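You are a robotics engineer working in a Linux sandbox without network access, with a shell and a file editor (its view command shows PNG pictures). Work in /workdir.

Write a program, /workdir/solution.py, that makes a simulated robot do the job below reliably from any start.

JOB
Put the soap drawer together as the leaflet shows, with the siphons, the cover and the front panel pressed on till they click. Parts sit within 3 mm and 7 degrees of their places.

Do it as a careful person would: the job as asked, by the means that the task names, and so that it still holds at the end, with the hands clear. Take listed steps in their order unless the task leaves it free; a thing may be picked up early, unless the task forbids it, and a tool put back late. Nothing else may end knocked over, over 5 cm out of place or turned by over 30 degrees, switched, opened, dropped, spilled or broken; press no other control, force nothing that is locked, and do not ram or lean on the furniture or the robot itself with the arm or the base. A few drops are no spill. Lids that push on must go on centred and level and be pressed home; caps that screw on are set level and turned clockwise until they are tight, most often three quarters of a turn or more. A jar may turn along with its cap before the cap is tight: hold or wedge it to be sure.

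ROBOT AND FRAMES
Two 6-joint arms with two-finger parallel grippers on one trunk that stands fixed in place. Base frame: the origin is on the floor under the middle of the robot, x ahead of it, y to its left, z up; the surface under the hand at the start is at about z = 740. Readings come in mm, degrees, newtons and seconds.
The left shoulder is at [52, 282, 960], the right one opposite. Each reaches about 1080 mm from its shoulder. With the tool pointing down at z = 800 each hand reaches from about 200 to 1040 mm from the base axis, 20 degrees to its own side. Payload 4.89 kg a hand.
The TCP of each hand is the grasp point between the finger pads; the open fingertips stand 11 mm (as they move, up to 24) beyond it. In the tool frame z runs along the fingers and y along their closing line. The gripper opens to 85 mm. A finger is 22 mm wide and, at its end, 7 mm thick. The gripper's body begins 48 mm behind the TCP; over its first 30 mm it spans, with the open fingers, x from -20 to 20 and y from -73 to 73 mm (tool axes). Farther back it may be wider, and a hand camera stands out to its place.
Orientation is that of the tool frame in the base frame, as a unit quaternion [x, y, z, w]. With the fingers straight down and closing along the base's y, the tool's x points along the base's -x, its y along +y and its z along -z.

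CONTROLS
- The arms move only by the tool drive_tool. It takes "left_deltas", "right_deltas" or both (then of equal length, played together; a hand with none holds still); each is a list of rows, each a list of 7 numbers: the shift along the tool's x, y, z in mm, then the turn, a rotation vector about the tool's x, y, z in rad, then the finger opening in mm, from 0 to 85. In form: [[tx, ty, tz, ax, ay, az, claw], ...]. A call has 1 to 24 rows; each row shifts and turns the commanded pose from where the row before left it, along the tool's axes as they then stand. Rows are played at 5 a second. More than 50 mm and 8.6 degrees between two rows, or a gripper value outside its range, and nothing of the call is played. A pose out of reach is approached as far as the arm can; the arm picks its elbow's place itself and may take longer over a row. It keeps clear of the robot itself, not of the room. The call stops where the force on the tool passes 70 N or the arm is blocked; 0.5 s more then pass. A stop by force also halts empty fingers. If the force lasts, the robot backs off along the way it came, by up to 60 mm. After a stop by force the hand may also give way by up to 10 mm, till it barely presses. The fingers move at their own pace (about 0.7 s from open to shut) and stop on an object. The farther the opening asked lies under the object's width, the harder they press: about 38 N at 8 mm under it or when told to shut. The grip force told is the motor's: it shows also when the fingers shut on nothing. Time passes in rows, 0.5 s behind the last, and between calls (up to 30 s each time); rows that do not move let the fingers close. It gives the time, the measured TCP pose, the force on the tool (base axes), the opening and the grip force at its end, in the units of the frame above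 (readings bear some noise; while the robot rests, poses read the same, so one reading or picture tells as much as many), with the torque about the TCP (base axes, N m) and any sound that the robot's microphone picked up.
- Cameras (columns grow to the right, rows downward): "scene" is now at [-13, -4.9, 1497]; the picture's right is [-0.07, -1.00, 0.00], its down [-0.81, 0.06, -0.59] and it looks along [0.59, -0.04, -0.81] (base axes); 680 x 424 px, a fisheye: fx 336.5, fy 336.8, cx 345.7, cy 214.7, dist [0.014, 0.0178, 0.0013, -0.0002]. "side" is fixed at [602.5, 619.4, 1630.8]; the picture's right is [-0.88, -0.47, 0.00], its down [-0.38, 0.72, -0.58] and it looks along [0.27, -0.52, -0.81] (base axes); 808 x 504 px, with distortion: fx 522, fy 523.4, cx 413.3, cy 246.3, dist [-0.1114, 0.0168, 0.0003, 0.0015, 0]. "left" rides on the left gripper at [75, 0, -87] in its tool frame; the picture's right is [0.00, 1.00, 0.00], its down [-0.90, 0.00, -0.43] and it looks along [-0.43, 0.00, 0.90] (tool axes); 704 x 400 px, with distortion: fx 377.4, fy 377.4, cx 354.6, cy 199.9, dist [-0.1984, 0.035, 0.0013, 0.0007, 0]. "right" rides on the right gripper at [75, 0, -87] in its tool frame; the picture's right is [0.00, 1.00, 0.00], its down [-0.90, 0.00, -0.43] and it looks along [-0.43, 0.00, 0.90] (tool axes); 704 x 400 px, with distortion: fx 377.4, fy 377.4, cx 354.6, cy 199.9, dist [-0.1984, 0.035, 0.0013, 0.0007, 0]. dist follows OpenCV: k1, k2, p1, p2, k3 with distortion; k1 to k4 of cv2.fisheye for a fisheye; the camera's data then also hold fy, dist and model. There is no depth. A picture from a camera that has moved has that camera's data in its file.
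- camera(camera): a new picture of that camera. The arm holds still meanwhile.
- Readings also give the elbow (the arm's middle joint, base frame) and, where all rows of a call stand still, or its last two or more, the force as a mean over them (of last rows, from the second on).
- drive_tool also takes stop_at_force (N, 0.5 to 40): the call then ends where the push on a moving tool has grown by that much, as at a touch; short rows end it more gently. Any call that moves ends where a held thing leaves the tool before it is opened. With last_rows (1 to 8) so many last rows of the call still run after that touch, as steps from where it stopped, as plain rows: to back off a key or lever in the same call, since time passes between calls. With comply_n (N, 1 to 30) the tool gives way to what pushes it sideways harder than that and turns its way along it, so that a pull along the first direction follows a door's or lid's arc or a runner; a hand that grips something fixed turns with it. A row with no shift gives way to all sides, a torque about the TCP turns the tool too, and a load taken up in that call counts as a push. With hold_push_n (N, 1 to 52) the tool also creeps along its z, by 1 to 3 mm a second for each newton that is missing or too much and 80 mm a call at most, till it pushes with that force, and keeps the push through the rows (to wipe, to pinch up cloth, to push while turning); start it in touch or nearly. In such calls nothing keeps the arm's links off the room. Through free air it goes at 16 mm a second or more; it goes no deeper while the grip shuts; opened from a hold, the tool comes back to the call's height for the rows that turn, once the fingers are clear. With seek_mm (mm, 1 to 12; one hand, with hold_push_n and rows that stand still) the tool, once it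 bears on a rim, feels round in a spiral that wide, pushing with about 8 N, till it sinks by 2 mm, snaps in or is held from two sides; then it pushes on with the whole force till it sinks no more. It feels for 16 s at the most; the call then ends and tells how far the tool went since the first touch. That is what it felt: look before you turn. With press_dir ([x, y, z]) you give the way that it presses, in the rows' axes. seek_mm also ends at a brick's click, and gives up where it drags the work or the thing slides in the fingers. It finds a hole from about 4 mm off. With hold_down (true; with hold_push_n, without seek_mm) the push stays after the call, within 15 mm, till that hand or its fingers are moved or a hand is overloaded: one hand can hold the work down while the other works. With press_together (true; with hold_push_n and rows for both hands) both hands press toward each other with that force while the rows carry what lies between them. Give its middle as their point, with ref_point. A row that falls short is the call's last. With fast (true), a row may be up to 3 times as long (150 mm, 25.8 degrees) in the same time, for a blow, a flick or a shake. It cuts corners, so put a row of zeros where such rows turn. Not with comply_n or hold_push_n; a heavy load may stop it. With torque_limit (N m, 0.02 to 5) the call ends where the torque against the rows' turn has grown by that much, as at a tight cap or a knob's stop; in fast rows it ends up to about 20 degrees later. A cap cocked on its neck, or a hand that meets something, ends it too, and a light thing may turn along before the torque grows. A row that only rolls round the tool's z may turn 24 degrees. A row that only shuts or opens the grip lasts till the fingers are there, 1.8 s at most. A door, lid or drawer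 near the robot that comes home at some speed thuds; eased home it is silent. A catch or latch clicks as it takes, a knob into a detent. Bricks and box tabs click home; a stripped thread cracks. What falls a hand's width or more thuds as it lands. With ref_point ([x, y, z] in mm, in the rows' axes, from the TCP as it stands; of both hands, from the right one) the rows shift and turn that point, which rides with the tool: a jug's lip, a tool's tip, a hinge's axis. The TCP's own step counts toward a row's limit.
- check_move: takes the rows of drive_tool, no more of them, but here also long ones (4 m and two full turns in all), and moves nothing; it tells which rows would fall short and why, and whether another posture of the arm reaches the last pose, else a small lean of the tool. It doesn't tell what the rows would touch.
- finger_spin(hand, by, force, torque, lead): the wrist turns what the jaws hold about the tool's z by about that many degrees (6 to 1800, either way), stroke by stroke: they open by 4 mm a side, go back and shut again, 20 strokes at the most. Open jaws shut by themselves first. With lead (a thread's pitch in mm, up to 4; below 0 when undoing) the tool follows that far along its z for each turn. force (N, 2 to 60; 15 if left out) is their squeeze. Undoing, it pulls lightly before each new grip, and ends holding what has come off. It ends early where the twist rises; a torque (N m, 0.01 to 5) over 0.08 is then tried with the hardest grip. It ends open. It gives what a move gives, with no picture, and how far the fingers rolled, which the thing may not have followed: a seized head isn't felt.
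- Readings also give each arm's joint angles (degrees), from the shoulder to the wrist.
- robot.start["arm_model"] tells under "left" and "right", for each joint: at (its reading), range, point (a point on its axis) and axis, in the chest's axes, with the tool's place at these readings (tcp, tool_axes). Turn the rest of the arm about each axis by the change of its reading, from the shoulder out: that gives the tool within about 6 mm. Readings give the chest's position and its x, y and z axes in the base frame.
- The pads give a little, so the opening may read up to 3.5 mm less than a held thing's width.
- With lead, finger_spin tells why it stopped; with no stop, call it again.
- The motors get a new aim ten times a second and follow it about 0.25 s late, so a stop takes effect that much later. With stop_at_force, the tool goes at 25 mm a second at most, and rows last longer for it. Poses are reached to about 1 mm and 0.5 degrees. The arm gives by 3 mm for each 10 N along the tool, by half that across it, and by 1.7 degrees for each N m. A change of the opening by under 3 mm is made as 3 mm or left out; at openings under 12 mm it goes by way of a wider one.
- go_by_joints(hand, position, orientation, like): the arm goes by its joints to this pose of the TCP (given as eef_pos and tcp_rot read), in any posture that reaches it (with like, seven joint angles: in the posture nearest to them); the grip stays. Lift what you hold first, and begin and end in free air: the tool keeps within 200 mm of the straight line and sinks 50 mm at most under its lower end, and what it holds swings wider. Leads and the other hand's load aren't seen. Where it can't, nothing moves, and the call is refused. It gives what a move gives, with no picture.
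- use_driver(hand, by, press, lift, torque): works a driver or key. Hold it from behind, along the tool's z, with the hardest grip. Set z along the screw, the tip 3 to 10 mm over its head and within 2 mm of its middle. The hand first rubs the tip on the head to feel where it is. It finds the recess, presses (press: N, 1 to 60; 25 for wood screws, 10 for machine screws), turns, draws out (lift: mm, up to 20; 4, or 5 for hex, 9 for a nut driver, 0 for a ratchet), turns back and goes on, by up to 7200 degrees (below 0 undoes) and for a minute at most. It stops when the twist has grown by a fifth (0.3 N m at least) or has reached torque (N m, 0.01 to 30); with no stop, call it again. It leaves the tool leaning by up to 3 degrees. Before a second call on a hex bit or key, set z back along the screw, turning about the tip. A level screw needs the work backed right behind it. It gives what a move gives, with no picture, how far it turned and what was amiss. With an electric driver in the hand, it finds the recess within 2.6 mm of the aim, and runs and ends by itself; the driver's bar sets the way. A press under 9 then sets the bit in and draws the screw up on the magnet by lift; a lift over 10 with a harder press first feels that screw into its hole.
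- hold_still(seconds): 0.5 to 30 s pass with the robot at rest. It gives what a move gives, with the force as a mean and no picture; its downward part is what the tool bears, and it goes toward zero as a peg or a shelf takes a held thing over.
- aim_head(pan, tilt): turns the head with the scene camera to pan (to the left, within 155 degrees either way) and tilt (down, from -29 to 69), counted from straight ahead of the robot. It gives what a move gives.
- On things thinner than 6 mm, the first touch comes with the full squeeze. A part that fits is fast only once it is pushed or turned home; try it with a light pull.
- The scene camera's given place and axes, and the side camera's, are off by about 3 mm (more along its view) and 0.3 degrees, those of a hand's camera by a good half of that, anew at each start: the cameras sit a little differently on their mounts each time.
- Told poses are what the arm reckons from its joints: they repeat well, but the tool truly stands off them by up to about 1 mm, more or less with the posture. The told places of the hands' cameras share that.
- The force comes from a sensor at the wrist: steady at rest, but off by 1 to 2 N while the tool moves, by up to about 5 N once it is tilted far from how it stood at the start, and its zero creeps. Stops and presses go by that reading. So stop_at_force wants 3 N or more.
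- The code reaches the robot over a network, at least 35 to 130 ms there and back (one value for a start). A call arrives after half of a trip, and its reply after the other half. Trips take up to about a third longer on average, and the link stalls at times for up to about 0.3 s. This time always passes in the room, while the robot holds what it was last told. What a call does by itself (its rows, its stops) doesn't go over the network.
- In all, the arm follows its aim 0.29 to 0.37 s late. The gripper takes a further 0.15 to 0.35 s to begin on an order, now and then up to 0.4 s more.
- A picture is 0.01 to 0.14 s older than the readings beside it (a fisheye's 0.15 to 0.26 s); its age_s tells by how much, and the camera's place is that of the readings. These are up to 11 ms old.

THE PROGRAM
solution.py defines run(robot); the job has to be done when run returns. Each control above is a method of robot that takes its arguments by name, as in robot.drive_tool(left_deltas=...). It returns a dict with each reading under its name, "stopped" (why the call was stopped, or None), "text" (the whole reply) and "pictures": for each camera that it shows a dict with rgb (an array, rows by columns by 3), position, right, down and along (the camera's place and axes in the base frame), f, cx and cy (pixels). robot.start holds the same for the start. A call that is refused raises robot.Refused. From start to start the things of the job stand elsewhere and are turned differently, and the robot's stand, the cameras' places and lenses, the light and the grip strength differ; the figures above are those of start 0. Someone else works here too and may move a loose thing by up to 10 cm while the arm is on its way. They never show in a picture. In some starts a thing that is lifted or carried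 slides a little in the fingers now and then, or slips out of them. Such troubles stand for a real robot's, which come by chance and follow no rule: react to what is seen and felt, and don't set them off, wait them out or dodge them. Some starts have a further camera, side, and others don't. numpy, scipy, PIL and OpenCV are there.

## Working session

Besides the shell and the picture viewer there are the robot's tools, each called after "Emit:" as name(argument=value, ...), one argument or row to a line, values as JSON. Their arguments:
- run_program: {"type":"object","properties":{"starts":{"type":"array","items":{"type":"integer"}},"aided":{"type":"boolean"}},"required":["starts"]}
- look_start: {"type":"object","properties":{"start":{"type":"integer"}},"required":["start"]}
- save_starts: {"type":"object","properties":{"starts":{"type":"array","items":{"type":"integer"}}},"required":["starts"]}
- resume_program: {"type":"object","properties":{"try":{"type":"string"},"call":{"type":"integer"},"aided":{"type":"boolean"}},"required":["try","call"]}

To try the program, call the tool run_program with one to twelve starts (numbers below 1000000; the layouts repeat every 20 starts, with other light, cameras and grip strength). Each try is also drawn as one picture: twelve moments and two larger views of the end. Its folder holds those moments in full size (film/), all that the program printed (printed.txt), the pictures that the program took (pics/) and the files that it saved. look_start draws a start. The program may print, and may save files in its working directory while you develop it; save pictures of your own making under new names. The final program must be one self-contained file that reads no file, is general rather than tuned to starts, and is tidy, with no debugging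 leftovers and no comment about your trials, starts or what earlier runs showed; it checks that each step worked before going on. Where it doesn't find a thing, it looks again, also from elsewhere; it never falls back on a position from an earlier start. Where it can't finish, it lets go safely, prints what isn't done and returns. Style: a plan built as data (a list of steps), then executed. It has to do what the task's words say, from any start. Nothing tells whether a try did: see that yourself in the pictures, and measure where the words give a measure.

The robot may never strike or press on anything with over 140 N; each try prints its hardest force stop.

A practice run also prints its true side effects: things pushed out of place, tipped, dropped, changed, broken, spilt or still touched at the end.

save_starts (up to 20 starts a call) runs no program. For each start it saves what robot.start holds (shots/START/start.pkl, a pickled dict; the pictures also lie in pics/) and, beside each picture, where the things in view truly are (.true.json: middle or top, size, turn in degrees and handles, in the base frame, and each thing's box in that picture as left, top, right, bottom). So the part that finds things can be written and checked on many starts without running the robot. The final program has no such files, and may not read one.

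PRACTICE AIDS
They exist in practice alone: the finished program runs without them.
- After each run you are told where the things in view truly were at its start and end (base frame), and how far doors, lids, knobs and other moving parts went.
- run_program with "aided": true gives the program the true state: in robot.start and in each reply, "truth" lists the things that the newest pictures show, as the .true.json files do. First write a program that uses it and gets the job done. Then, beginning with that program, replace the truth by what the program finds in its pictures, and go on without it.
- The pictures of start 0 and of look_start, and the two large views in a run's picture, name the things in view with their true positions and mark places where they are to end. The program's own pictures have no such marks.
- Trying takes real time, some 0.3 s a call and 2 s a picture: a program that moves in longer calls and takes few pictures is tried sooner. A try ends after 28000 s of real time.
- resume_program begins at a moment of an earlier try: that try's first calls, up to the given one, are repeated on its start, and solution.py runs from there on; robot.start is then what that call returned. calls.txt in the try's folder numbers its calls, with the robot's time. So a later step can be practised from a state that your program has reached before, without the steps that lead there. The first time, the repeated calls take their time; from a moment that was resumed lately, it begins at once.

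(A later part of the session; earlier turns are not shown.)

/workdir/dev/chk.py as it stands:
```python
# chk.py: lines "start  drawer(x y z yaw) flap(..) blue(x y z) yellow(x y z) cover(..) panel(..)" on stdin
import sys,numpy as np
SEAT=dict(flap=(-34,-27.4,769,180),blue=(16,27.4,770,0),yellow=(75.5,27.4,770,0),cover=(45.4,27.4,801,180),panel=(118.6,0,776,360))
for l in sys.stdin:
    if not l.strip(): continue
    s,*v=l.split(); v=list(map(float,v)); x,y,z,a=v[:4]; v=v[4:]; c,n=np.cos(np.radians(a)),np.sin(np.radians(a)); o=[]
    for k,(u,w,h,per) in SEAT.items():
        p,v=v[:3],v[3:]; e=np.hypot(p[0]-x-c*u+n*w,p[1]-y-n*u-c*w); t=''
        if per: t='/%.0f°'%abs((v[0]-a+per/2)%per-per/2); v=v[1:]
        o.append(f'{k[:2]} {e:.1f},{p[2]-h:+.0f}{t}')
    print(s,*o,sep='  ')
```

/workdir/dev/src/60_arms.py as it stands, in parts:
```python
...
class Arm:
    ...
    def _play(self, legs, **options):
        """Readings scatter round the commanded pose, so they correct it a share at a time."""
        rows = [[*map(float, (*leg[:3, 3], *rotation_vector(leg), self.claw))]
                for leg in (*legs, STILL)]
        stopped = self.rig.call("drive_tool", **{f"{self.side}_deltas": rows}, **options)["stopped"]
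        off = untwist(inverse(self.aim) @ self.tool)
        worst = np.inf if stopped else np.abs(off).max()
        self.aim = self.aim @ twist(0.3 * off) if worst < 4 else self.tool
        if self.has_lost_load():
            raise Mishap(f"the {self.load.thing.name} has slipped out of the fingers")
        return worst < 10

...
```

View /workdir/runs/028_start217/film.png

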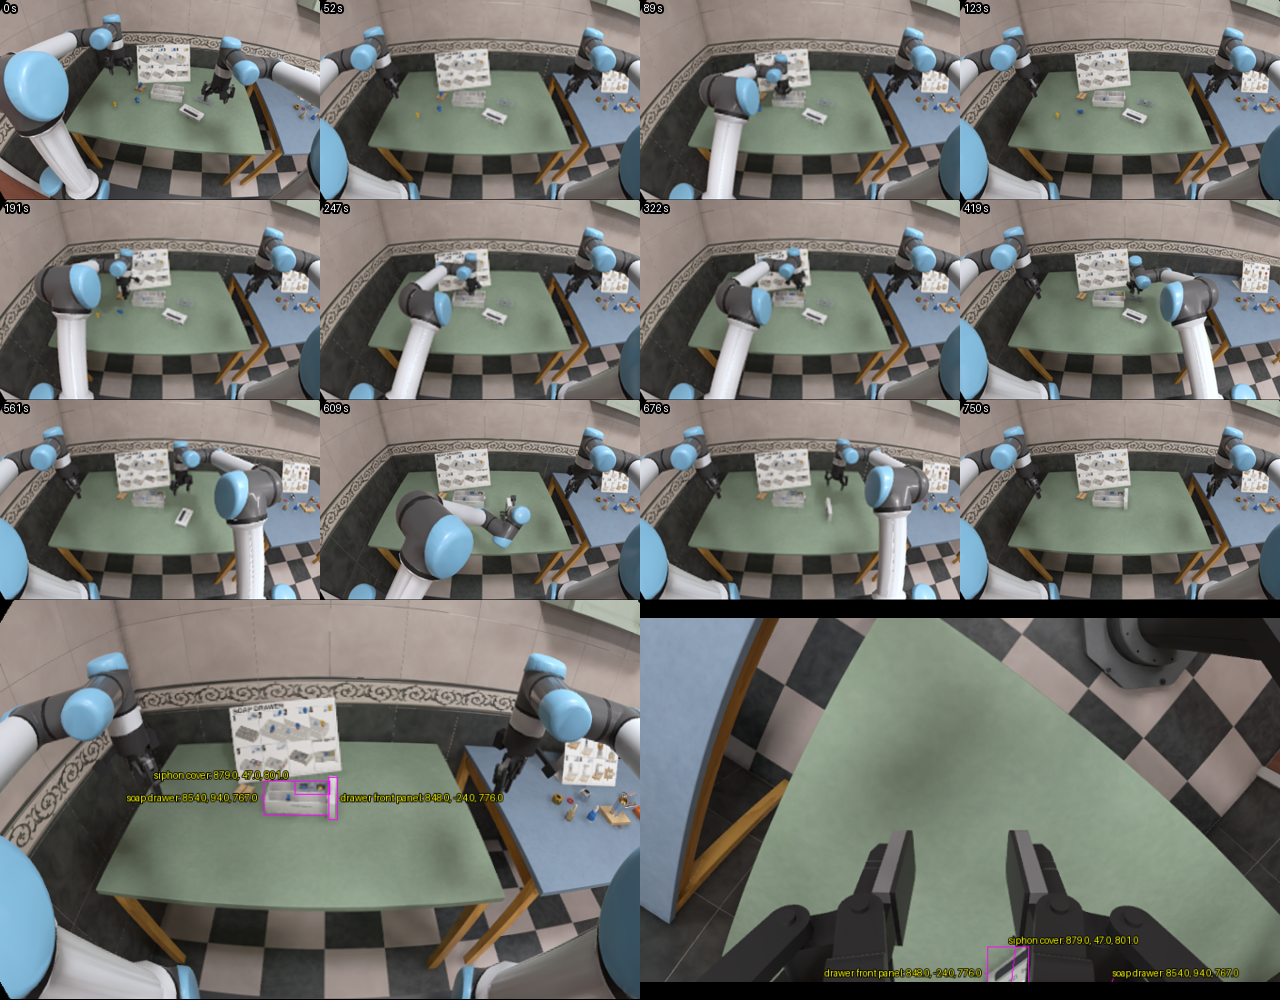

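Emit:
run_program(
  starts=[220,221,222,223,224,225,226,227,228,229],
)

```text
start 220: the program ran to its end; ended at 389 s after 196 calls; force stops 0; side effects: none; picture: runs/029_start220/film.png
truly, at the start (base frame, mm): soap drawer middle [821.0, 133.0, 767.0], turned -120.0 degrees; liquid flap middle [993.0, 284.0, 771.0], turned -62.0 degrees; softener siphon middle [801.0, 322.0, 755.0], turned 174.0 degrees; bleach siphon middle [865.0, 453.0, 754.0], turned 171.0 degrees; siphon cover middle [916.0, -168.0, 751.0], turned 139.0 degrees; drawer front panel middle [750.0, -111.0, 752.0], turned -143.0 degrees
truly, at the end (base frame, mm): soap drawer middle [820.0, 134.0, 767.0], turned -120.0 degrees; liquid flap middle [813.0, 177.0, 769.0], turned -120.0 degrees; softener siphon middle [835.0, 106.0, 770.0], turned 4.0 degrees; bleach siphon middle [806.0, 55.0, 770.0], turned 89.0 degrees; siphon cover middle [821.0, 81.0, 801.0], turned 60.0 degrees; drawer front panel middle [761.0, 31.0, 776.0], turned -120.0 degrees
The soap drawer is put together.

start 221: the program ran to its end; ended at 332 s after 174 calls; force stops 0; side effects: none; picture: runs/029_start221/film.png
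truly, at the start (base frame, mm): soap drawer middle [765.0, -34.0, 767.0], turned 151.0 degrees; liquid flap middle [900.0, 162.0, 771.0], turned -98.0 degrees; softener siphon middle [733.0, 126.0, 755.0], turned 149.0 degrees; bleach siphon middle [881.0, 246.0, 754.0], turned 151.0 degrees; siphon cover middle [828.0, -387.0, 751.0], turned -61.0 degrees; drawer front panel middle [714.0, -345.0, 776.0], turned -164.0 degrees
truly, at the end (base frame, mm): soap drawer middle [764.0, -35.0, 767.0], turned 151.0 degrees; liquid flap middle [807.0, -28.0, 769.0], turned -29.0 degrees; softener siphon middle [737.0, -51.0, 770.0], turned 92.0 degrees; bleach siphon middle [686.0, -22.0, 770.0], turned 146.0 degrees; siphon cover middle [711.0, -37.0, 801.0], turned -29.0 degrees; drawer front panel middle [661.0, 22.0, 776.0], turned 151.0 degrees
The soap drawer is put together.

start 222: the program ran to its end; ended at 500 s after 236 calls; force stops 0; side effects: none; picture: runs/029_start222/film.png
truly, at the start (base frame, mm): soap drawer middle [832.0, -125.0, 767.0], turned -72.0 degrees; liquid flap middle [880.0, 132.0, 771.0], turned -80.0 degrees; softener siphon middle [731.0, 52.0, 755.0], turned -79.0 degrees; bleach siphon middle [711.0, 150.0, 754.0], turned -9.0 degrees; siphon cover middle [944.0, -455.0, 751.0], turned -75.0 degrees; drawer front panel middle [786.0, -382.0, 776.0], turned 140.0 degrees; slotted block middle [880.0, 132.0, 749.0], turned -80.0 degrees
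truly, at the end (base frame, mm): soap drawer middle [832.0, -125.0, 767.0], turned -72.0 degrees; liquid flap middle [795.0, -102.0, 769.0], turned -72.0 degrees; softener siphon middle [863.0, -132.0, 770.0], turned -16.0 degrees; bleach siphon middle [881.0, -188.0, 770.0], turned -56.0 degrees; siphon cover middle [872.0, -159.0, 801.0], turned -72.0 degrees; drawer front panel middle [869.0, -237.0, 776.0], turned -72.0 degrees
press the yellow siphon onto its post: the yellow siphon has slipped out of the fingers
The soap drawer is put together.

start 223: the program ran to its end; ended at 636 s after 308 calls; force stops 0; side effects: none; picture: runs/029_start223/film.png
truly, at the start (base frame, mm): soap drawer middle [643.0, -23.0, 767.0], turned -90.0 degrees; liquid flap middle [798.0, 196.0, 771.0], turned -60.0 degrees; softener siphon middle [769.0, 43.0, 755.0], turned 16.0 degrees; bleach siphon middle [788.0, 99.0, 754.0], turned -9.0 degrees; siphon cover middle [800.0, -237.0, 751.0], turned -42.0 degrees; drawer front panel middle [578.0, -288.0, 776.0], turned -164.0 degrees; slotted block middle [798.0, 196.0, 749.0], turned -60.0 degrees
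truly, at the end (base frame, mm): soap drawer middle [644.0, -23.0, 767.0], turned -89.0 degrees; liquid flap middle [616.0, 11.0, 769.0], turned -89.0 degrees; softener siphon middle [671.0, -38.0, 770.0], turned 105.0 degrees; bleach siphon middle [672.0, -97.0, 770.0], turned -121.0 degrees; siphon cover middle [672.0, -67.0, 801.0], turned -89.0 degrees; drawer front panel middle [645.0, -141.0, 776.0], turned -89.0 degrees
press the blue siphon onto its post: the blue siphon has slipped out of the fingers
press the yellow siphon onto its post: the yellow siphon is not where it was
press the yellow siphon onto its post: the yellow siphon has slipped out of the fingers
The soap drawer is put together.

start 224: the program ran to its end; ended at 452 s after 214 calls; force stops 0; side effects: none; picture: runs/029_start224/film.png
truly, at the start (base frame, mm): soap drawer middle [740.0, -100.0, 767.0], turned 63.0 degrees; liquid flap middle [918.0, 76.0, 771.0], turned -84.0 degrees; softener siphon middle [769.0, 129.0, 755.0], turned 77.0 degrees; bleach siphon middle [841.0, 269.0, 754.0], turned 56.0 degrees; siphon cover middle [936.0, -303.0, 751.0], turned -69.0 degrees; drawer front panel middle [842.0, -353.0, 776.0], turned -176.0 degrees
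truly, at the end (base frame, mm): soap drawer middle [713.0, -66.0, 767.0], turned 72.0 degrees; liquid flap middle [729.0, -107.0, 769.0], turned -108.0 degrees; softener siphon middle [693.0, -42.0, 770.0], turned 177.0 degrees; bleach siphon middle [711.0, 14.0, 770.0], turned -168.0 degrees; siphon cover middle [701.0, -15.0, 801.0], turned -108.0 degrees; drawer front panel middle [750.0, 47.0, 776.0], turned 72.0 degrees
press the front panel down its rail: the drawer is not where it was
The soap drawer is put together.

start 225: the program ran to its end; ended at 278 s after 142 calls; force stops 0; side effects: none; picture: runs/029_start225/film.png
truly, at the start (base frame, mm): soap drawer middle [675.0, 88.0, 767.0], turned 10.0 degrees; liquid flap middle [805.0, 245.0, 771.0], turned -72.0 degrees; softener siphon middle [637.0, 253.0, 755.0], turned 162.0 degrees; bleach siphon middle [563.0, 299.0, 763.0], turned -85.0 degrees; siphon cover middle [689.0, -140.0, 751.0], turned -149.0 degrees; drawer front panel middle [570.0, -92.0, 776.0], turned -168.0 degrees; slotted block middle [805.0, 245.0, 749.0], turned -72.0 degrees
truly, at the end (base frame, mm): soap drawer middle [674.0, 89.0, 767.0], turned 10.0 degrees; liquid flap middle [645.0, 56.0, 769.0], turned -170.0 degrees; softener siphon middle [685.0, 118.0, 770.0], turned -79.0 degrees; bleach siphon middle [744.0, 128.0, 770.0], turned -125.0 degrees; siphon cover middle [714.0, 123.0, 801.0], turned -171.0 degrees; drawer front panel middle [791.0, 108.0, 776.0], turned 10.0 degrees
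The soap drawer is put together.

start 226: the program ran to its end; ended at 268 s after 139 calls; force stops 0; side effects: none; picture: runs/029_start226/film.png
truly, at the start (base frame, mm): soap drawer middle [702.0, 104.0, 767.0], turned -123.0 degrees; liquid flap middle [716.0, 304.0, 771.0], turned -104.0 degrees; softener siphon middle [610.0, 275.0, 755.0], turned -8.0 degrees; bleach siphon middle [559.0, 367.0, 763.0], turned -90.0 degrees; siphon cover middle [704.0, -182.0, 751.0], turned 32.0 degrees; drawer front panel middle [566.0, -220.0, 776.0], turned -143.0 degrees; slotted block middle [716.0, 304.0, 749.0], turned -104.0 degrees
truly, at the end (base frame, mm): soap drawer middle [702.0, 104.0, 767.0], turned -123.0 degrees; liquid flap middle [697.0, 147.0, 769.0], turned -123.0 degrees; softener siphon middle [716.0, 75.0, 770.0], turned 59.0 degrees; bleach siphon middle [684.0, 26.0, 770.0], turned -88.0 degrees; siphon cover middle [700.0, 51.0, 801.0], turned 58.0 degrees; drawer front panel middle [638.0, 4.0, 776.0], turned -123.0 degrees; slotted block middle [716.0, 304.0, 749.0], turned -103.0 degrees
The soap drawer is put together.

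start 227: the program ran to its end; ended at 296 s after 148 calls; force stops 0; side effects: none; picture: runs/029_start227/film.png
truly, at the start (base frame, mm): soap drawer middle [638.0, -40.0, 767.0], turned 84.0 degrees; liquid flap middle [740.0, 170.0, 771.0], turned -75.0 degrees; softener siphon middle [616.0, 195.0, 763.0], turned -78.0 degrees; bleach siphon middle [701.0, 311.0, 754.0], turned -112.0 degrees; siphon cover middle [821.0, -270.0, 751.0], turned -167.0 degrees; drawer front panel middle [599.0, -254.0, 776.0], turned 158.0 degrees; slotted block middle [740.0, 170.0, 749.0], turned -75.0 degrees; soap drawer leaflet middle [1029.0, -85.0, 873.0], turned -86.0 degrees
truly, at the end (base frame, mm): soap drawer middle [635.0, -39.0, 767.0], turned 84.0 degrees; liquid flap middle [659.0, -75.0, 769.0], turned -96.0 degrees; softener siphon middle [610.0, -20.0, 770.0], turned -170.0 degrees; bleach siphon middle [616.0, 39.0, 770.0], turned 54.0 degrees; siphon cover middle [613.0, 9.0, 801.0], turned -95.0 degrees; drawer front panel middle [647.0, 79.0, 776.0], turned 84.0 degrees
The soap drawer is put together.

start 228: the program ran to its end; ended at 372 s after 188 calls; force stops 0; side effects: none; picture: runs/029_start228/film.png
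truly, at the start (base frame, mm): soap drawer middle [795.0, -64.0, 767.0], turned 8.0 degrees; liquid flap middle [756.0, 81.0, 771.0], turned -124.0 degrees; softener siphon middle [801.0, 182.0, 763.0], turned -83.0 degrees; bleach siphon middle [839.0, 242.0, 754.0], turned -37.0 degrees; siphon cover middle [854.0, -310.0, 751.0], turned -111.0 degrees; drawer front panel middle [700.0, -282.0, 752.0], turned 42.0 degrees; slotted block middle [756.0, 81.0, 749.0], turned -124.0 degrees
truly, at the end (base frame, mm): soap drawer middle [758.0, -84.0, 767.0], turned 8.0 degrees; liquid flap middle [729.0, -116.0, 769.0], turned -172.0 degrees; softener siphon middle [770.0, -55.0, 770.0], turned -110.0 degrees; bleach siphon middle [829.0, -47.0, 770.0], turned -51.0 degrees; siphon cover middle [799.0, -51.0, 801.0], turned 8.0 degrees; drawer front panel middle [875.0, -68.0, 776.0], turned 8.0 degrees
The soap drawer is put together.

start 229: the program ran to its end; ended at 362 s after 173 calls; force stops 0; side effects: none; picture: runs/029_start229/film.png
truly, at the start (base frame, mm): soap drawer middle [677.0, -101.0, 767.0], turned 163.0 degrees; liquid flap middle [733.0, 55.0, 771.0], turned -104.0 degrees; softener siphon middle [606.0, 121.0, 763.0], turned -102.0 degrees; bleach siphon middle [587.0, 180.0, 754.0], turned -145.0 degrees; siphon cover middle [847.0, -319.0, 751.0], turned -74.0 degrees; drawer front panel middle [740.0, -308.0, 776.0], turned -153.0 degrees; slotted block middle [733.0, 55.0, 749.0], turned -104.0 degrees
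truly, at the end (base frame, mm): soap drawer middle [678.0, -102.0, 767.0], turned 164.0 degrees; liquid flap middle [718.0, -86.0, 769.0], turned -16.0 degrees; softener siphon middle [655.0, -123.0, 770.0], turned -117.0 degrees; bleach siphon middle [598.0, -107.0, 770.0], turned 136.0 degrees; siphon cover middle [627.0, -115.0, 801.0], turned -16.0 degrees; drawer front panel middle [564.0, -69.0, 776.0], turned 163.0 degrees
press the blue siphon onto its post: the blue siphon has been moved
The soap drawer is put together.
```

```bash
cd /workdir/dev && python3 chk.py <<'EOF'
220 820 134 767 -120 813 177 769 -120 835 106 770 806 55 770 821 81 801 60 761 31 776 -120
221 764 -35 767 151 807 -28 769 -29 737 -51 770 686 -22 770 711 -37 801 -29 661 22 776 151
222 832 -125 767 -72 795 -102 769 -72 863 -132 770 881 -188 770 872 -159 801 -72 869 -237 776 -72
223 644 -23 767 -89 616 11 769 -89 671 -38 770 672 -97 770 672 -67 801 -89 645 -141 776 -89
224 713 -66 767 72 729 -107 769 -108 693 -42 770 711 14 770 701 -15 801 -108 750 47 776 72
225 674 89 767 10 645 56 769 -170 685 118 770 744 128 770 714 123 801 -171 791 108 776 10
226 702 104 767 -123 697 147 769 -123 716 75 770 684 26 770 700 51 801 58 638 4 776 -123
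227 635 -39 767 84 659 -75 769 -96 610 -20 770 616 39 770 613 9 801 -95 647 79 776 84
228 758 -84 767 8 729 -116 769 -172 770 -55 770 829 -47 770 799 -51 801 8 875 -68 776 8
229 678 -102 767 164 718 -86 769 -16 655 -123 770 598 -107 770 627 -115 801 -16 564 -69 776 163
EOF
cmp ../solution.py ../runs/029_start229/solution.py && cmp ../solution.py ../runs/028_start210/solution.py && echo same
```

```text
220  fl 0.3,+0/0°  bl 0.9,+0  ye 0.1,+0  co 0.0,+0/0°  pa 0.4,+0/0°
221  fl 0.5,+0/0°  bl 0.3,+0  ye 1.4,+0  co 0.0,+0/0°  pa 0.9,+0/0°
222  fl 1.0,+0/0°  bl 0.3,+0  ye 0.5,+0  co 0.7,+0/0°  pa 0.9,+0/0°
223  fl 0.5,+0/0°  bl 0.9,+0  ye 1.2,+0  co 0.9,+0/0°  pa 1.2,+0/0°
224  fl 0.5,+0/0°  bl 1.2,+0  ye 0.8,+0  co 0.6,+0/0°  pa 0.4,+0/0°
225  fl 0.3,+0/0°  bl 0.8,+0  ye 1.2,+0  co 0.9,+0/1°  pa 1.6,+0/0°
226  fl 0.7,+0/0°  bl 0.7,+0  ye 0.3,+0  co 0.3,+0/1°  pa 0.8,+0/0°
227  fl 0.7,+0/0°  bl 0.6,+0  ye 0.4,+0  co 0.5,+0/1°  pa 0.4,+0/0°
228  fl 0.9,+0/0°  bl 0.4,+0  ye 0.6,+0  co 0.5,+0/0°  pa 0.7,+0/0°
229  fl 1.0,+0/0°  bl 0.9,+0  ye 0.5,+0  co 0.8,+0/0°  pa 0.3,+0/1°
same
```

View /workdir/runs/029_start224/film.png

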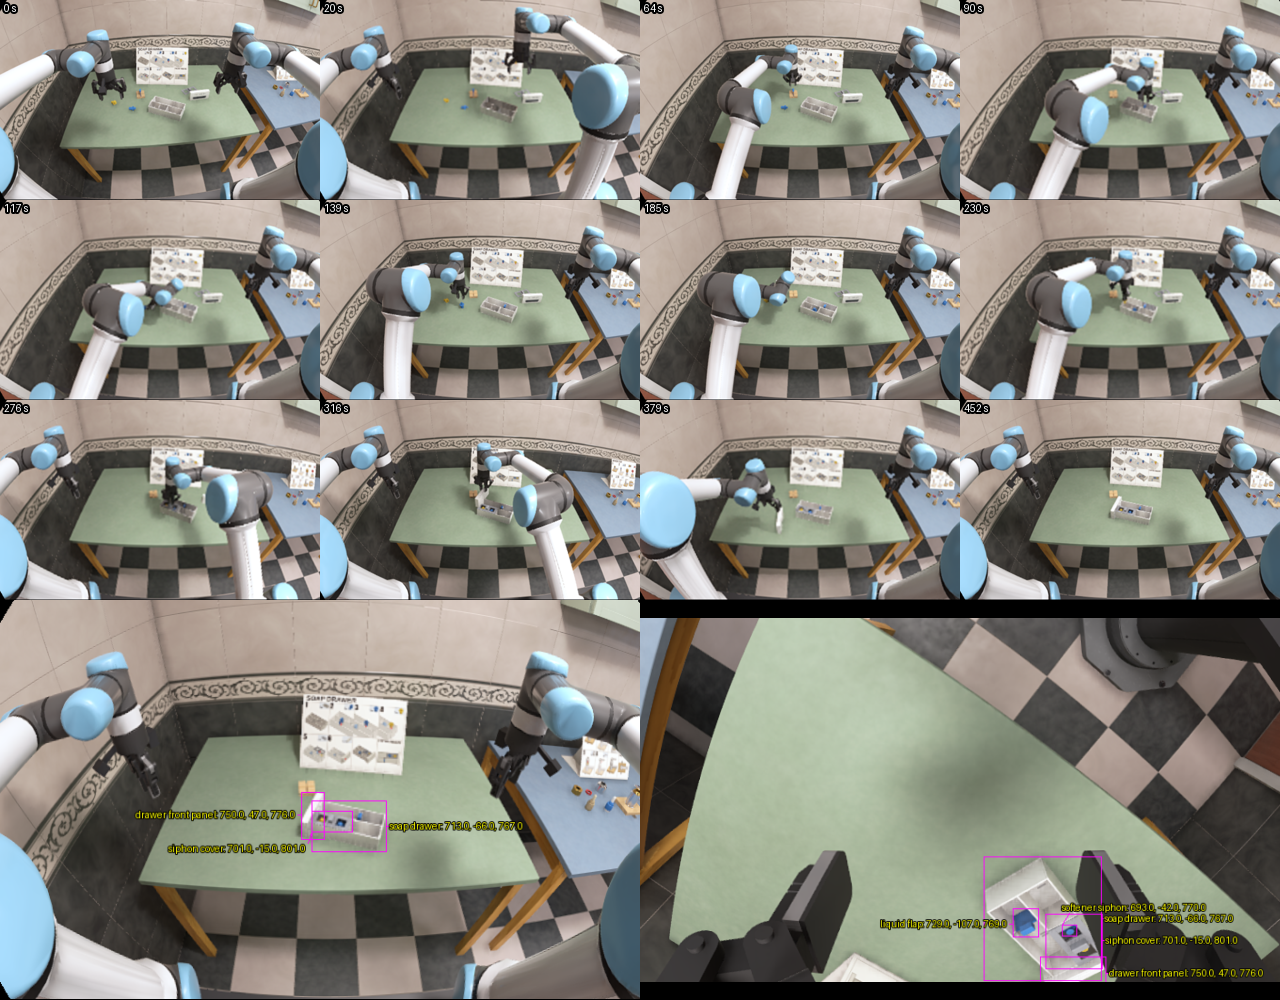

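```bash
cd /workdir/runs/029_start224 && awk '$2>270 && $2<345' calls.txt | tr '\n' ';' | sed 's/drive_tool/d/g; s/ s / /g'; echo; ls pics | grep -v json | tr '\n' ' ' | tail -c 900; echo; ls film
```

```text
128 275.6 d;129 276.8 d;130 276.9 camera;131 277.1 camera;132 278.5 d;133 278.6 camera;134 280.1 d;135 283.1 d;136 285.5 d;137 287.8 d;138 289.6 d;139 291.6 d;140 291.7 camera;141 293.4 d;142 298.5 d;143 298.6 camera;144 298.8 camera;145 300.0 d;146 302.8 d;147 302.9 camera;148 304.7 d;149 306.2 d;150 306.4 camera;151 312.4 d;152 315.1 d;153 315.3 camera;154 315.5 camera;155 320.2 d;156 325.1 d;157 325.3 camera;158 328.2 d;159 329.8 d;160 331.7 d;161 337.4 d;162 338.5 aim_head;163 338.6 camera;164 340.8 d;165 344.2 d;166 344.4 camera;
e.png 025_left.png 028_left.png 032_left.png 035_left.png 036_left.png 043_left.png 053_scene.png 054_left.png 057_left.png 061_left.png 065_left.png 070_left.png 074_scene.png 075_left.png 078_left.png 082_left.png 084_left.png 085_left.png 095_left.png 100_scene.png 101_left.png 104_left.png 107_left.png 111_left.png 115_left.png 119_scene.png 120_left.png 123_left.png 126_left.png 130_left.png 131_left.png 140_left.png 145_scene.png 146_right.png 149_right.png 152_right.png 156_right.png 157_right.png 159_right.png 167_right.png 170_scene.png 171_right.png 174_right.png 177_right.png 181_right.png 182_scene.png 185_right.png 192_scene.png 195_left.png 197_left.png 201_right.png 204_right.png 207_left.png 209_left.png 212_left.png 214_left.png 216_left.png 218_left.png 220_left.png 225_scene.png 226_left.png 229_left.png 232_left.png 234_left.png 235_left.png 237_left.png 246_left.png 
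00_0s.png
01_20s.png
02_64s.png
03_90s.png
04_117s.png
05_139s.png
06_185s.png
07_230s.png
08_276s.png
09_316s.png
10_379s.png
11_452s.png
```

```bash
cd /workdir/runs/029_start224/pics && python3 - <<'EOF'
import cv2,numpy as np
def L(n,crop=None):
    im=cv2.imread(n+'.png')
    if crop: im=im[150:300,250:500]
    im=cv2.resize(im,(528,300),interpolation=cv2.INTER_CUBIC); cv2.putText(im,n,(5,20),0,.6,(0,0,255),2); return im
a=[L('170_scene',1),L('182_scene',1),L('192_scene',1),L('177_right'),L('181_right'),L('185_right')]
cv2.imwrite('/workdir/v/s224.jpg',np.vstack([np.hstack(a[:3]),np.hstack(a[3:])]))
EOF
```

```text
(no output)
```

View /workdir/v/s224.jpg

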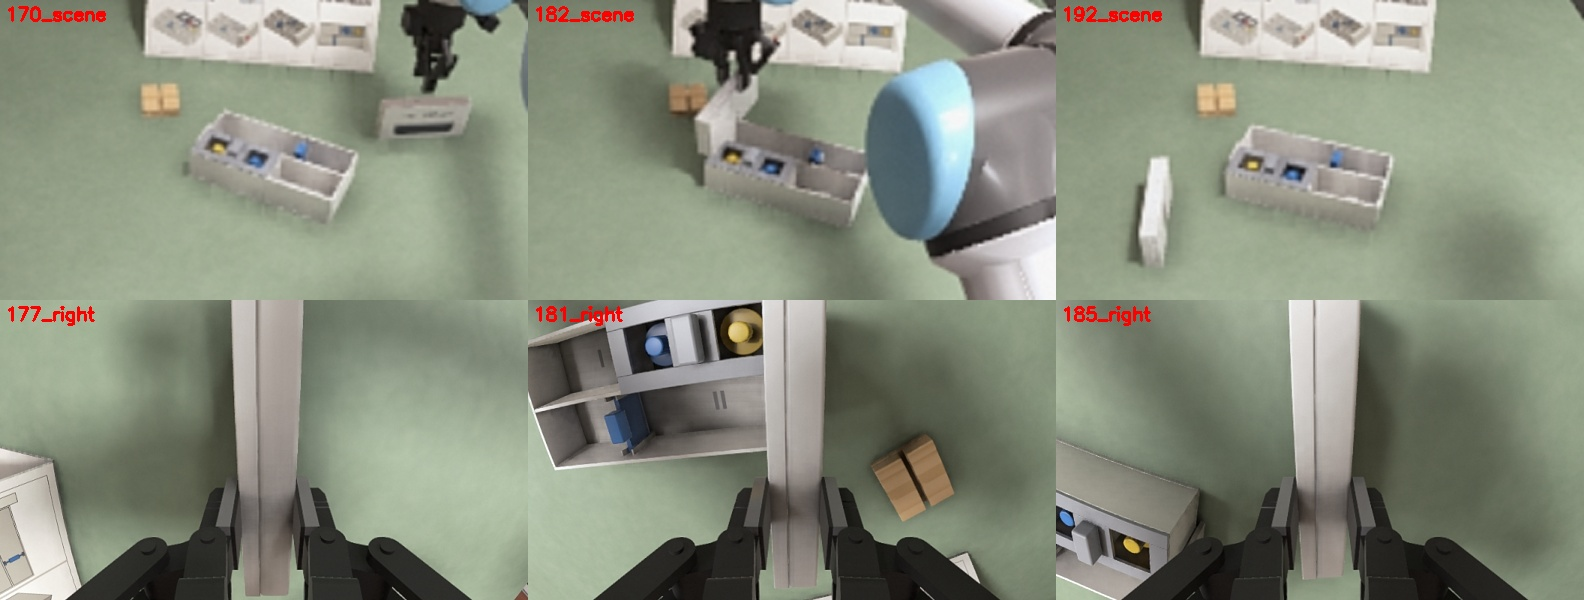

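```bash
cd /workdir/dev && sed -n 40,205p src/10_geometry.py; cat src/50_reach.py
```

```text
def turn(axis, degrees):
    return pose(cv2.Rodrigues(unit(np.asarray(axis, float)) * np.radians(degrees))[0], 0)


def twist(d):
    """The pose given by a shift (mm) and a rotation vector (degrees)."""
    return pose(cv2.Rodrigues(np.radians(d[3:]))[0], d[:3])


def untwist(T):
    return np.append(T[:3, 3], np.degrees(rotation_vector(T)))


def inverse(T):
    return pose(T[:3, :3].T, -T[:3, :3].T @ T[:3, 3])


def carry(T, points):
    return np.asarray(points) @ T[:3, :3].T + T[:3, 3]


def placed(frames, balls):
    """Balls (x, y, z, radius) given in a frame, or in each of many frames, in the base frame."""
    result = np.insert(balls[:, :3], 3, 1, -1) @ np.swapaxes(frames, -1, -2)
    result[..., 3] = balls[:, 3]
    return result


def rotation_vector(T):
    return Rotation.from_matrix(T[:3, :3]).as_rotvec()


def angle_between(a, b):
    return float(np.degrees(np.arccos(np.clip(unit(a) @ unit(b), -1, 1))))


def turn_onto(a, b):
    """The smallest turn that takes direction a to direction b."""
    axis = np.cross(a, b)
    return turn(axis if np.linalg.norm(axis) > 1e-9 else X, angle_between(a, b))


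def lengths_along(poses):
    """The way covered at each of a line of poses; a turn counts by its arc at a hand's length."""
    legs = np.linalg.norm(np.diff(poses, axis=0) * [140, 140, 140, 1], axis=(1, 2))
    return np.append(0, np.cumsum(legs))


def spread(low, high, step):
    """Middles of equal pieces, about one step long, that fill a range."""
    n = max(1, int(round((high - low) / step)))
    return low + (np.arange(n) + 0.5) * (high - low) / n


def in_batches(function, items, size=500):
    """Apply an array function piece by piece, to spare memory."""
    pieces = np.array_split(items, len(items) // size + 1)
    return np.concatenate([function(piece) for piece in pieces])


def patch(xs, ys, zs):
    return np.array(list(itertools.product(xs, ys, zs)), float)


class Shape:
    """A rigid body made of boxes (x0, x1, y0, y1, z0, z1) and of upright
    cylinders (x, y, radius, z0, z1)."""

    def __init__(self, boxes=(), cylinders=(), step=3.0):
        boxes = np.array(boxes, float).reshape(-1, 3, 2)
        self.low, self.high = boxes[..., 0], boxes[..., 1]
        self.cylinders = np.array(cylinders, float).reshape(-1, 5)
        self.step = step
        edges = np.array([*self._box_edges(), *self._round_edges()])
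        point, a, b = edges.transpose(1, 0, 2)
        beside = [self.distance(point + 0.2 * d) for d in (a + b, a - b, b - a)]
        self.edges = edges[np.min(beside, axis=0) > 0.05]
        self.points = self.edges[:, 0]
        self.middle = (self.points.min(0) + self.points.max(0)) / 2
        self.half_size = self.points.max(0) - self.middle
        self.radius = np.linalg.norm(self.points - self.middle, axis=1).max()

    def _box_edges(self):
        axes = np.eye(3)
        for ends in zip(self.low, self.high):
            for i, s, t in itertools.product(range(3), (0, 1), (0, 1)):
                j, k = (i + 1) % 3, (i + 2) % 3
                for v in spread(ends[0][i], ends[1][i], self.step):
                    point = v * axes[i] + ends[s][j] * axes[j] + ends[t][k] * axes[k]
                    yield point, (2 * s - 1) * axes[j], (2 * t - 1) * axes[k]

    def _round_edges(self):
        for x, y, radius, z0, z1 in self.cylinders:
            for a in spread(0, 2 * np.pi, self.step / radius):
                out = np.array([np.cos(a), np.sin(a), 0])
                yield [x, y, z0] + radius * out, out, -Z
                yield [x, y, z1] + radius * out, out, Z

    def beyond(self, points):
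        """How far points lie outside the box round the whole body, along its axes."""
        return (np.abs(points - self.middle) - self.half_size).max(-1)

    def distance(self, points):
        """Signed distance of points from the body."""
        p = points[..., None, :]
        x, y, radius, z0, z1 = self.cylinders.T
        beyond_box = np.maximum(self.low - p, p - self.high)
        beyond_round = np.stack([np.hypot(p[..., 0] - x, p[..., 1] - y) - radius,
                                 np.maximum(z0 - p[..., 2], p[..., 2] - z1)], -1)
        each = [np.linalg.norm(np.maximum(d, 0), axis=-1) + np.minimum(d.max(-1), 0)
                for d in (beyond_box, beyond_round)]
        return np.concatenate(each, -1).min(-1)

    def cuts(self, starts, ends):
        """Which of the segments pass through the body."""
        p, d = starts[:, None], (ends - starts)[:, None] + 1e-9
        t0, t1 = (self.low - p) / d, (self.high - p) / d
        enter, leave = np.minimum(t0, t1).max(-1), np.maximum(t0, t1).min(-1)
        hit = (np.maximum(enter, 0) < np.minimum(leave, 1)).any(-1)
        x, y, radius, z0, z1 = self.cylinders.T
        px, py, square = p[..., 0] - x, p[..., 1] - y, d[..., 0] ** 2 + d[..., 1] ** 2
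        mid = -(px * d[..., 0] + py * d[..., 1]) / square
        half = np.sqrt(np.maximum(mid ** 2 - (px ** 2 + py ** 2 - radius ** 2) / square, 0))
        t0, t1 = (z0 - p[..., 2]) / d[..., 2], (z1 - p[..., 2]) / d[..., 2]
        enter = np.maximum(np.maximum(np.minimum(t0, t1), mid - half), 0)
        leave = np.minimum(np.minimum(np.maximum(t0, t1), mid + half), 1)
        return hit | (enter < leave).any(-1)

    def visible_edges(self, eye, up):
        """Edge points that an eye sees: each with its direction, the way into its
        visible face, and whether it borders a top face or lies on the outline."""
        point, a, b = self.edges.transpose(1, 0, 2)
        to_eye = unit(eye - point)
        sees_a, sees_b = (a * to_eye).sum(1) > 0, (b * to_eye).sum(1) > 0
        take_a = (sees_a & (~sees_b | (a @ up > b @ up)))[:, None]
        face, inward = np.where(take_a, a, b), -np.where(take_a, b, a)
        rows = [np.column_stack([point, np.cross(a, b), inward, a + b, face @ up > 0.6,
                                 sees_a != sees_b])[sees_a | sees_b]]
        for x, y, radius, z0, z1 in self.cylinders:
            away = np.hypot(eye[0] - x, eye[1] - y)
            for side in (-1, 1) if away > 1.5 * radius else ():
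                angle = np.arctan2(eye[1] - y, eye[0] - x) + side * np.arccos(radius / away)
                out = np.array([np.cos(angle), np.sin(angle), 0])
                rows.append([[*([x, y, z] + radius * out), *Z, *-out, *out, 0, 1]
                             for z in spread(z0, z1, self.step)])
        rows = np.vstack(rows)
        rows = rows[~self.cuts(rows[:, :3] + 0.3 * rows[:, 9:12], eye)]
        outside = rows[:, :3] + 0.3 * rows[:, 9:12]
        outline = (rows[:, 13] > 0) & ~self.cuts(outside, 4 * outside - 3 * eye)
        return rows[:, :3], rows[:, 3:6], rows[:, 6:9], rows[:, 12] > 0, outline


def clearance(balls, obstacles, enough=40.0):
    """The least gap between each set of balls and the table or an obstacle (shape, pose)."""
    gaps = np.minimum(balls[..., 2] - balls[..., 3] - TABLE_Z, enough)
    for shape, T in obstacles:
        local = carry(inverse(T), balls[..., :3])
        near = shape.beyond(local) - balls[..., 3] < gaps
        gaps[near] = np.minimum(gaps[near], shape.distance(local[near]) - balls[near][:, 3])
    return gaps.min(-1)


def ball_gap(balls, others):
    """The least gap between each set of balls and other balls."""
    apart = np.linalg.norm(balls[..., None, :3] - others[:, :3], axis=-1)
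    return (apart - balls[..., None, 3] - others[:, 3]).min((-1, -2))
# ----------------------------------------------------------------------------
# Where the arms reach, and the room they take
# ----------------------------------------------------------------------------

UPPER_ARM, FOREARM, SIDESTEP, WRIST, HAND = 425.0, 392.0, 134.0, 100.0, 242.0
DOWN = turn(Y, 180)


class Linkage:
    """One arm's geometry. A posture is: the heading of the arm's plane, the wrist's reach and
    height in that plane, and the three wrist angles (radians), all as for the left arm."""

    def __init__(self, base):
        self.mirror = np.diag([1.0, np.sign(base[1]), 1.0, 1.0])
        self.base = base * self.mirror.diagonal()[:3]

    @staticmethod
    def _plane(swing, pitch):
        c, s, zero = np.cos(swing), np.sin(swing), np.zeros_like(swing)
        out, side = np.stack([c, s, zero], -1), np.stack([-s, c, zero], -1)
        return out, side, out * np.cos(pitch)[..., None] - Z * np.sin(pitch)[..., None]

    def posture(self, tools):
        T = self.mirror @ tools @ self.mirror
        x, y, z = T[..., :3, 0], T[..., :3, 1], T[..., :3, 2]
        hub = T[..., :3, 3] - HAND * z - self.base
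        away = np.maximum(np.hypot(hub[..., 0], hub[..., 1]), SIDESTEP)
        swing = np.arctan2(hub[..., 1], hub[..., 0]) + np.arcsin(SIDESTEP / away)
        pitch = np.arctan2(-z[..., 0] * np.cos(swing) - z[..., 1] * np.sin(swing), -z[..., 2])
        out, side, link = self._plane(swing, pitch)
        wrist = hub - WRIST * link
        return np.stack([swing, (wrist * out).sum(-1), wrist[..., 2], pitch,
                         np.arcsin(np.clip((z * side).sum(-1), -1, 1)),
                         np.arctan2(-(y * link).sum(-1), -(x * link).sum(-1))], -1)

    def tool(self, postures):
        swing, reach, height, pitch, lean, roll = np.moveaxis(postures, -1, 0)[..., None]
        out, side, link = self._plane(swing[..., 0], pitch[..., 0])
        z = np.cross(side, link) * np.cos(lean) + side * np.sin(lean)
        x = np.cross(z, link) * np.sin(roll) - link * np.cos(roll)
        place = self.base + reach * out + height * Z - SIDESTEP * side + WRIST * link + HAND * z
        T = np.zeros(postures.shape[:-1] + (4, 4))
        T[..., :3, :], T[..., 3, 3] = np.stack([x, np.cross(z, x), z, place], -1), 1
        return self.mirror @ T @ self.mirror

    @staticmethod
    def _bends(postures):
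        reach, height = postures[..., 1], postures[..., 2]
        elbow = np.arccos(np.clip((reach ** 2 + height ** 2 - UPPER_ARM ** 2 - FOREARM ** 2)
                                  / (2 * UPPER_ARM * FOREARM), -1, 1))
        return np.arctan2(reach, height) - np.arctan2(
            FOREARM * np.sin(elbow), UPPER_ARM + FOREARM * np.cos(elbow)), elbow

    def slack(self, postures):
        """Degrees left to the nearest limit; below zero a posture is not to be used."""
        shoulder, elbow = np.degrees(self._bends(postures))
        swing, _, _, pitch, lean, roll = np.degrees(np.moveaxis(postures, -1, 0))
        wrist = shoulder + elbow - pitch
        return np.min([elbow - 12, 145 - elbow, 80 - np.abs(swing), wrist + 50, 200 - wrist,
                       72 - np.abs(lean), 173 - np.abs(roll)], axis=0)

    def balls(self, postures, gap):
        """The whole arm as balls (x, y, z, radius) in the base frame."""
        out, side, link = self._plane(postures[..., 0], postures[..., 3])
        shoulder = self._bends(postures)[0][..., None]
        tools = self.tool(postures)
        z = tools[..., :3, 2] * self.mirror.diagonal()[:3]
        elbow = self.base + UPPER_ARM * (out * np.sin(shoulder) + Z * np.cos(shoulder))
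        wrist = self.base + postures[..., 1:2] * out + postures[..., 2:3] * Z
        hub = wrist - SIDESTEP * side + WRIST * link
        rods = [(self.base - 138 * side, elbow - 138 * side, 62, 6),
                (elbow - 150 * side, elbow + 10 * side, 68, 3), (elbow, wrist, 48, 8),
                (wrist + 25 * side, wrist - SIDESTEP * side, 47, 4),
                (hub - 125 * link, hub, 47, 4), (hub - 25 * z, hub + 95 * z, 46, 4)]
        arm = np.stack([np.insert(a + (b - a) * t, 3, radius, -1)
                        for a, b, radius, n in rods for t in np.linspace(0, 1, n)], -2)
        return np.concatenate([arm * self.mirror.diagonal(), placed(tools, hand_balls(gap))], -2)
```

```bash
cd /workdir/dev && cat src/30_view.py; grep -niE "trial|earlier|debug|start [0-9]|todo" ../solution.py
```

```text
# ----------------------------------------------------------------------------
# Pictures, and fitting the models to them
# ----------------------------------------------------------------------------

def sample(image, pixels, outside=None):
    """An image's values at an array of (column, row) places."""
    flat = pixels.reshape(-1, 2).astype(np.float32)
    grid = np.resize(flat, (len(flat) // 1000 + 1, 1000, 2))
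    border = cv2.BORDER_REPLICATE if outside is None else cv2.BORDER_CONSTANT
    values = cv2.remap(image, grid, None, cv2.INTER_LINEAR, borderMode=border,
                       borderValue=outside or 0)
    channels = image.shape[2:]
    return values.reshape(-1, *channels)[:len(flat)].reshape(pixels.shape[:-1] + channels)


def told_camera(picture):
    u, _, v = np.linalg.svd([picture["right"], picture["down"], picture["along"]])
    return pose((u @ v).T, picture["position"])


class View:
    """One picture: its camera, its colour classes and what the robot hides in it."""

    def __init__(self, picture, camera=None, robot_balls=(), table_hue=None):
        camera = told_camera(picture) if camera is None else camera
        self.eye, self.axes = camera[:3, 3], camera[:3, :3].T
        self.focal = np.array([picture["f"], picture.get("fy", picture["f"])])
        self.centre = np.array([picture["cx"], picture["cy"]]) - 0.5
        self.lens = np.append(picture.get("dist", []), np.zeros(5))[:5]
        self.fisheye = picture.get("model") == "fisheye"
        self.rgb = np.asarray(picture["rgb"], np.float32)
        self._classify(table_hue)
        self._draw_robot(np.reshape(robot_balls, (-1, 4)))

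    def project(self, points):
        q = (points - self.eye) @ self.axes.T
        xy = q[..., :2] / np.maximum(q[..., 2:], 1.0)
        square = (xy ** 2).sum(-1, keepdims=True) + 1e-12
        if self.fisheye:
            angle = np.arctan(np.sqrt(square))
            xy = xy / np.sqrt(square) * angle * np.polyval([*self.lens[3::-1], 1], angle ** 2)
        else:
            k1, k2, p1, p2, k3 = self.lens
            square, skew = np.minimum(square, 3.0), np.array([p2, p1])
            xy = (xy * (np.polyval([k3, k2, k1, 1], square) + 2 * (xy @ skew)[..., None])
                  + square * skew)
        return xy * self.focal + self.centre

    def _classify(self, table_hue):
        """Soft masks of the colours, each judged against the table's own hue."""
        logs = np.log(cv2.GaussianBlur(self.rgb, (0, 0), 0.8) + 8)
        level = logs.mean(-1)
        hue = logs - level[..., None]
        if table_hue is None:
            pixels = self.project(patch(range(450, 950, 10), range(-400, 400, 10), [TABLE_Z]))
            lit = sample(level, pixels, 0) > np.percentile(level, 25)
            table_hue = np.median(sample(hue, pixels[lit]), axis=0)
        self.table_hue = table_hue
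        hue -= table_hue
        self.table = np.abs(hue).max(-1) < 0.035
        self.level = level - np.median(level[self.table] if self.table.any() else level)
        r, g, b = hue.transpose(2, 0, 1)
        classes = {
            "pale": ((r + b) / 2 - g + 0.05 * self.level - 0.025) / 0.06
                    - np.maximum(np.abs(r - b) - 0.18, 0) * 12,
            "grey": np.min([b - r - 0.035, (0.25 - b + r) / 2, b - g - 0.08], axis=0) / 0.035,
            "blue": (b - r - 0.25) / 0.25,
            "yellow": (g - b - 0.2) / 0.2,
            "wood": np.minimum((r - b - 0.1) / 0.12, (0.4 - g + b) / 0.1),
        }
        self.classes = {name: np.clip(value, 0, 1) for name, value in classes.items()}

    def _draw_robot(self, balls):
        self.free_range = np.full(self.level.shape, 1e4, np.float32)
        depth = (balls[:, :3] - self.eye) @ self.axes[2]
        reach = np.linalg.norm(balls[:, :3] - self.eye, axis=1)
        shown = (depth > 0.45 * reach) & (reach > 1.5 * balls[:, 3])
        ring = np.linspace(0, 2 * np.pi, 12, endpoint=False)[:, None]
        for i in sorted(np.flatnonzero(shown), key=lambda i: balls[i, 3] - reach[i]):
            ray = unit(balls[i, :3] - self.eye)
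            u = unit(np.cross(ray, self.axes[1]))
            rim = balls[i, :3] + balls[i, 3] * (np.cos(ring) * u + np.sin(ring) * np.cross(ray, u))
            cv2.fillConvexPoly(self.free_range, np.rint(self.project(rim)).astype(np.int32),
                               float(reach[i] - balls[i, 3]))
        self.free_range = cv2.erode(self.free_range, np.ones((5, 5), np.uint8))

    def sees(self, points, covers=()):
        """Which points lie in the picture, behind neither the robot nor a cover (shape, pose)."""
        seen = (sample(self.free_range, self.project(points), 0)
                > np.linalg.norm(points - self.eye, axis=-1))
        for shape, T in covers:
            seen &= ~shape.cuts(carry(inverse(T), points), carry(inverse(T), self.eye))
        return seen


def edge_profiles(thing, T, frame, view, covers, offsets):
    """Across each visible edge point of a thing: how much each pixel offset looks like
    that edge, and how far the point moves with each of the six motions in the frame and
    with the swelling that blur gives to an outline."""
    to_thing = inverse(T)
    point, along, inward, top, outline = thing.shape.visible_edges(carry(to_thing, view.eye),
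                                                                  to_thing[:3, 2])
    used = view.sees(carry(T, point), covers) & (outline | (top & (thing.shading > 0)))
    point, top, outline = carry(T, point[used]), top[used, None], outline[used, None]
    pixel = view.project(point)

    def moved(by):
        return view.project(point + by) - pixel

    tangent = unit(moved(0.1 * along[used] @ T[:3, :3].T))
    normal = tangent[:, ::-1] * [1, -1]
    normal *= -np.sign((normal * moved(0.1 * inward[used] @ T[:3, :3].T)).sum(1, keepdims=True))
    axes = frame[:3, :3].T
    motions = [*axes, *(np.radians(np.cross(axis, point - frame[:3, 3])) for axis in axes)]
    slopes = np.column_stack([*(10 * (moved(0.1 * m) * normal).sum(1) for m in motions),
                              np.ones(len(point))])

    line = pixel[:, None] + offsets[:, None] * normal[:, None]
    colour = np.mean([sample(view.rgb, line + side * tangent[:, None])
                      for side in (-2, -1, 0, 1, 2)], axis=0)
    fall = -ndimage.gaussian_filter1d(colour, 1.3, axis=1, order=1, mode="nearest")
    fall *= 40 / (colour.mean((1, 2), keepdims=True) + 30)
    lighter = fall.mean(-1)
    shading = np.where(top, lighter, 0.5 * np.abs(lighter))
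    tinted = outline * (fall @ TINTS[thing.colour])
    return np.maximum(thing.shading * np.maximum(shading, 0) + tinted, 0), slopes, normal


@dataclass
class Fit:
    pose: np.ndarray
    support: float = 0.0  # share of the visible edge points that the pictures bear out
    weakest: float = 0.0  # the same for edges of the direction that is borne out least
    points: int = 1       # how many edge points are visible
    merit: float = 0.0    # the support together with all other signs
    bias: tuple = (0.0, 0.0, 0.0)  # from where a thing rests to where the camera makes it seem

    def shows(self, thing):
        return self.support > 0.55 and self.weakest > (0.5 if thing is DRAWER else 0.25)


def fit(thing, guess, views, frame, doubt, covers=(), reaches=(14, 6, 4, 4)):
    """Fit a thing's edges to pictures. doubt gives the standard errors of the guess:
    three shifts (mm) and three turns (degrees) in the frame."""
    doubt, d = np.append(doubt, 0.4), np.zeros(7)
    in_frame = inverse(frame) @ guess
    for reach in reaches:
        offsets = np.arange(-reach, reach + 0.1, 0.5)
        found = [edge_profiles(thing, frame @ twist(d[:6]) @ in_frame, frame @ shift(d[:3]), view,
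                               covers, offsets) for view in views]
        response, slopes, normals = (np.vstack(each) for each in zip(*found))
        if len(response) < 12:
            return Fit(guess)
        strength = response / (response + 0.6)
        step = np.zeros(7)
        if reach > 8:
            tries = np.random.default_rng(0).normal(size=(4000, 7)) * doubt
            tries *= np.linspace(0, 1, len(tries))[:, None] ** 0.3
            some = slice(None, None, len(slopes) // 800 + 1)
            blurred = ndimage.gaussian_filter1d(ndimage.maximum_filter1d(strength[some], 3), 3.0)
            index = np.clip(np.rint((tries @ slopes[some].T + reach) * 2), 0, len(offsets) - 1)
            score = blurred[np.arange(len(blurred)), index.astype(int)].mean(1)
            step = tries[np.argmax(score - 0.002 * ((tries / doubt) ** 2).sum(1))]
        before, here, after = response[:, :-2], response[:, 1:-1], response[:, 2:]
        peak = (here > before) & (here >= after) & (here > 0.15)
        place = offsets[1:-1] + peak * 0.25 * (after - before) / np.maximum(
            2 * here - before - after, 1e-6)
        strength = strength[:, 1:-1] * peak
        for width in np.geomspace(min(reach / 3, 2.5), 0.8, 6):
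            near = np.exp(-0.5 * ((place - (slopes @ step)[:, None]) / width) ** 2)
            weight = strength ** 2 * near
            weight /= weight.sum(1, keepdims=True) + 0.08
            weight /= width ** 2 * max(1.0, len(slopes) / 150)
            matrix = slopes.T @ (slopes * weight.sum(1, keepdims=True)) + np.diag(doubt ** -2)
            step = np.linalg.solve(matrix, slopes.T @ (weight * place).sum(1) - d / doubt ** 2)
        d += step
    agrees = np.abs(place - (slopes @ step)[:, None]) < 1.3
    borne = np.minimum((strength * agrees).max(1) / 0.4, 1)
    ways = np.radians(range(0, 180, 15))
    facing = (normals @ [np.cos(ways), np.sin(ways)]) ** 4 + 0.01
    return Fit(frame @ twist(d[:6]) @ in_frame, borne.sum() / max(len(borne), 20 * len(views)),
               (borne @ facing / facing.sum(0)).min(), len(borne))


def fit_resting(thing, guess, views, covers, point=None):
    """Fit a thing that keeps the height and tilt of a guess. The result is truest at a given
    point of the thing, which is put where its line of sight meets that height."""
    point = thing.shape.middle if point is None else point
    before, tilt = carry(guess, point), 0.6 if thing.shape.radius < 50 else 0.2
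    result = fit(thing, guess, views, shift(carry(guess, thing.shape.middle)),
                 (4, 4, 1, tilt, tilt, min(7, 500 / thing.shape.radius)), covers)
    seeming = carry(result.pose, point)
    sight = unit(seeming - np.mean([view.eye for view in views], axis=0))
    after = seeming + sight * (before - seeming)[2] / min(sight[2], -0.75)
    after[2] = before[2]
    yaw = untwist(result.pose @ inverse(guess))[5]
    return replace(result, pose=shift(after) @ turn(Z, yaw) @ shift(-before) @ guess,
                   bias=tuple(seeming - after))


def fit_held(thing, guess, view, pads):
    """Fit a thing between the finger pads, where it may have sunk or swung under its weight."""
    frame = pads @ turn(Y, np.degrees(np.arctan2(-pads[2, 0], -pads[2, 2])))
    lever = abs(carry(inverse(frame) @ guess, thing.shape.middle)[0])
    slid = fit(thing, guess, [view], frame, (0.1, 0.5, 3, 0.3, 0.1 + lever / 8, 0.5),
               reaches=(20, 10, 4, 4))
    knocked = fit(thing, guess, [view], frame, (3, 0.5, 4, 0.3, 8, 0.5), reaches=(40, 20, 10, 4, 4))
    return knocked if slid.support < min(0.65, knocked.support - 0.15) else slid
1344:            trial, total = Bench(self.arms), 0.0
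1345:            trial.loose, trial.fitted = {**self.loose, DRAWER: T}, self.fitted
1347:                trial.loose.pop(part, None)
1348:                total += min(trial.seat_costs(part, part.grasps).min(), 100)
```

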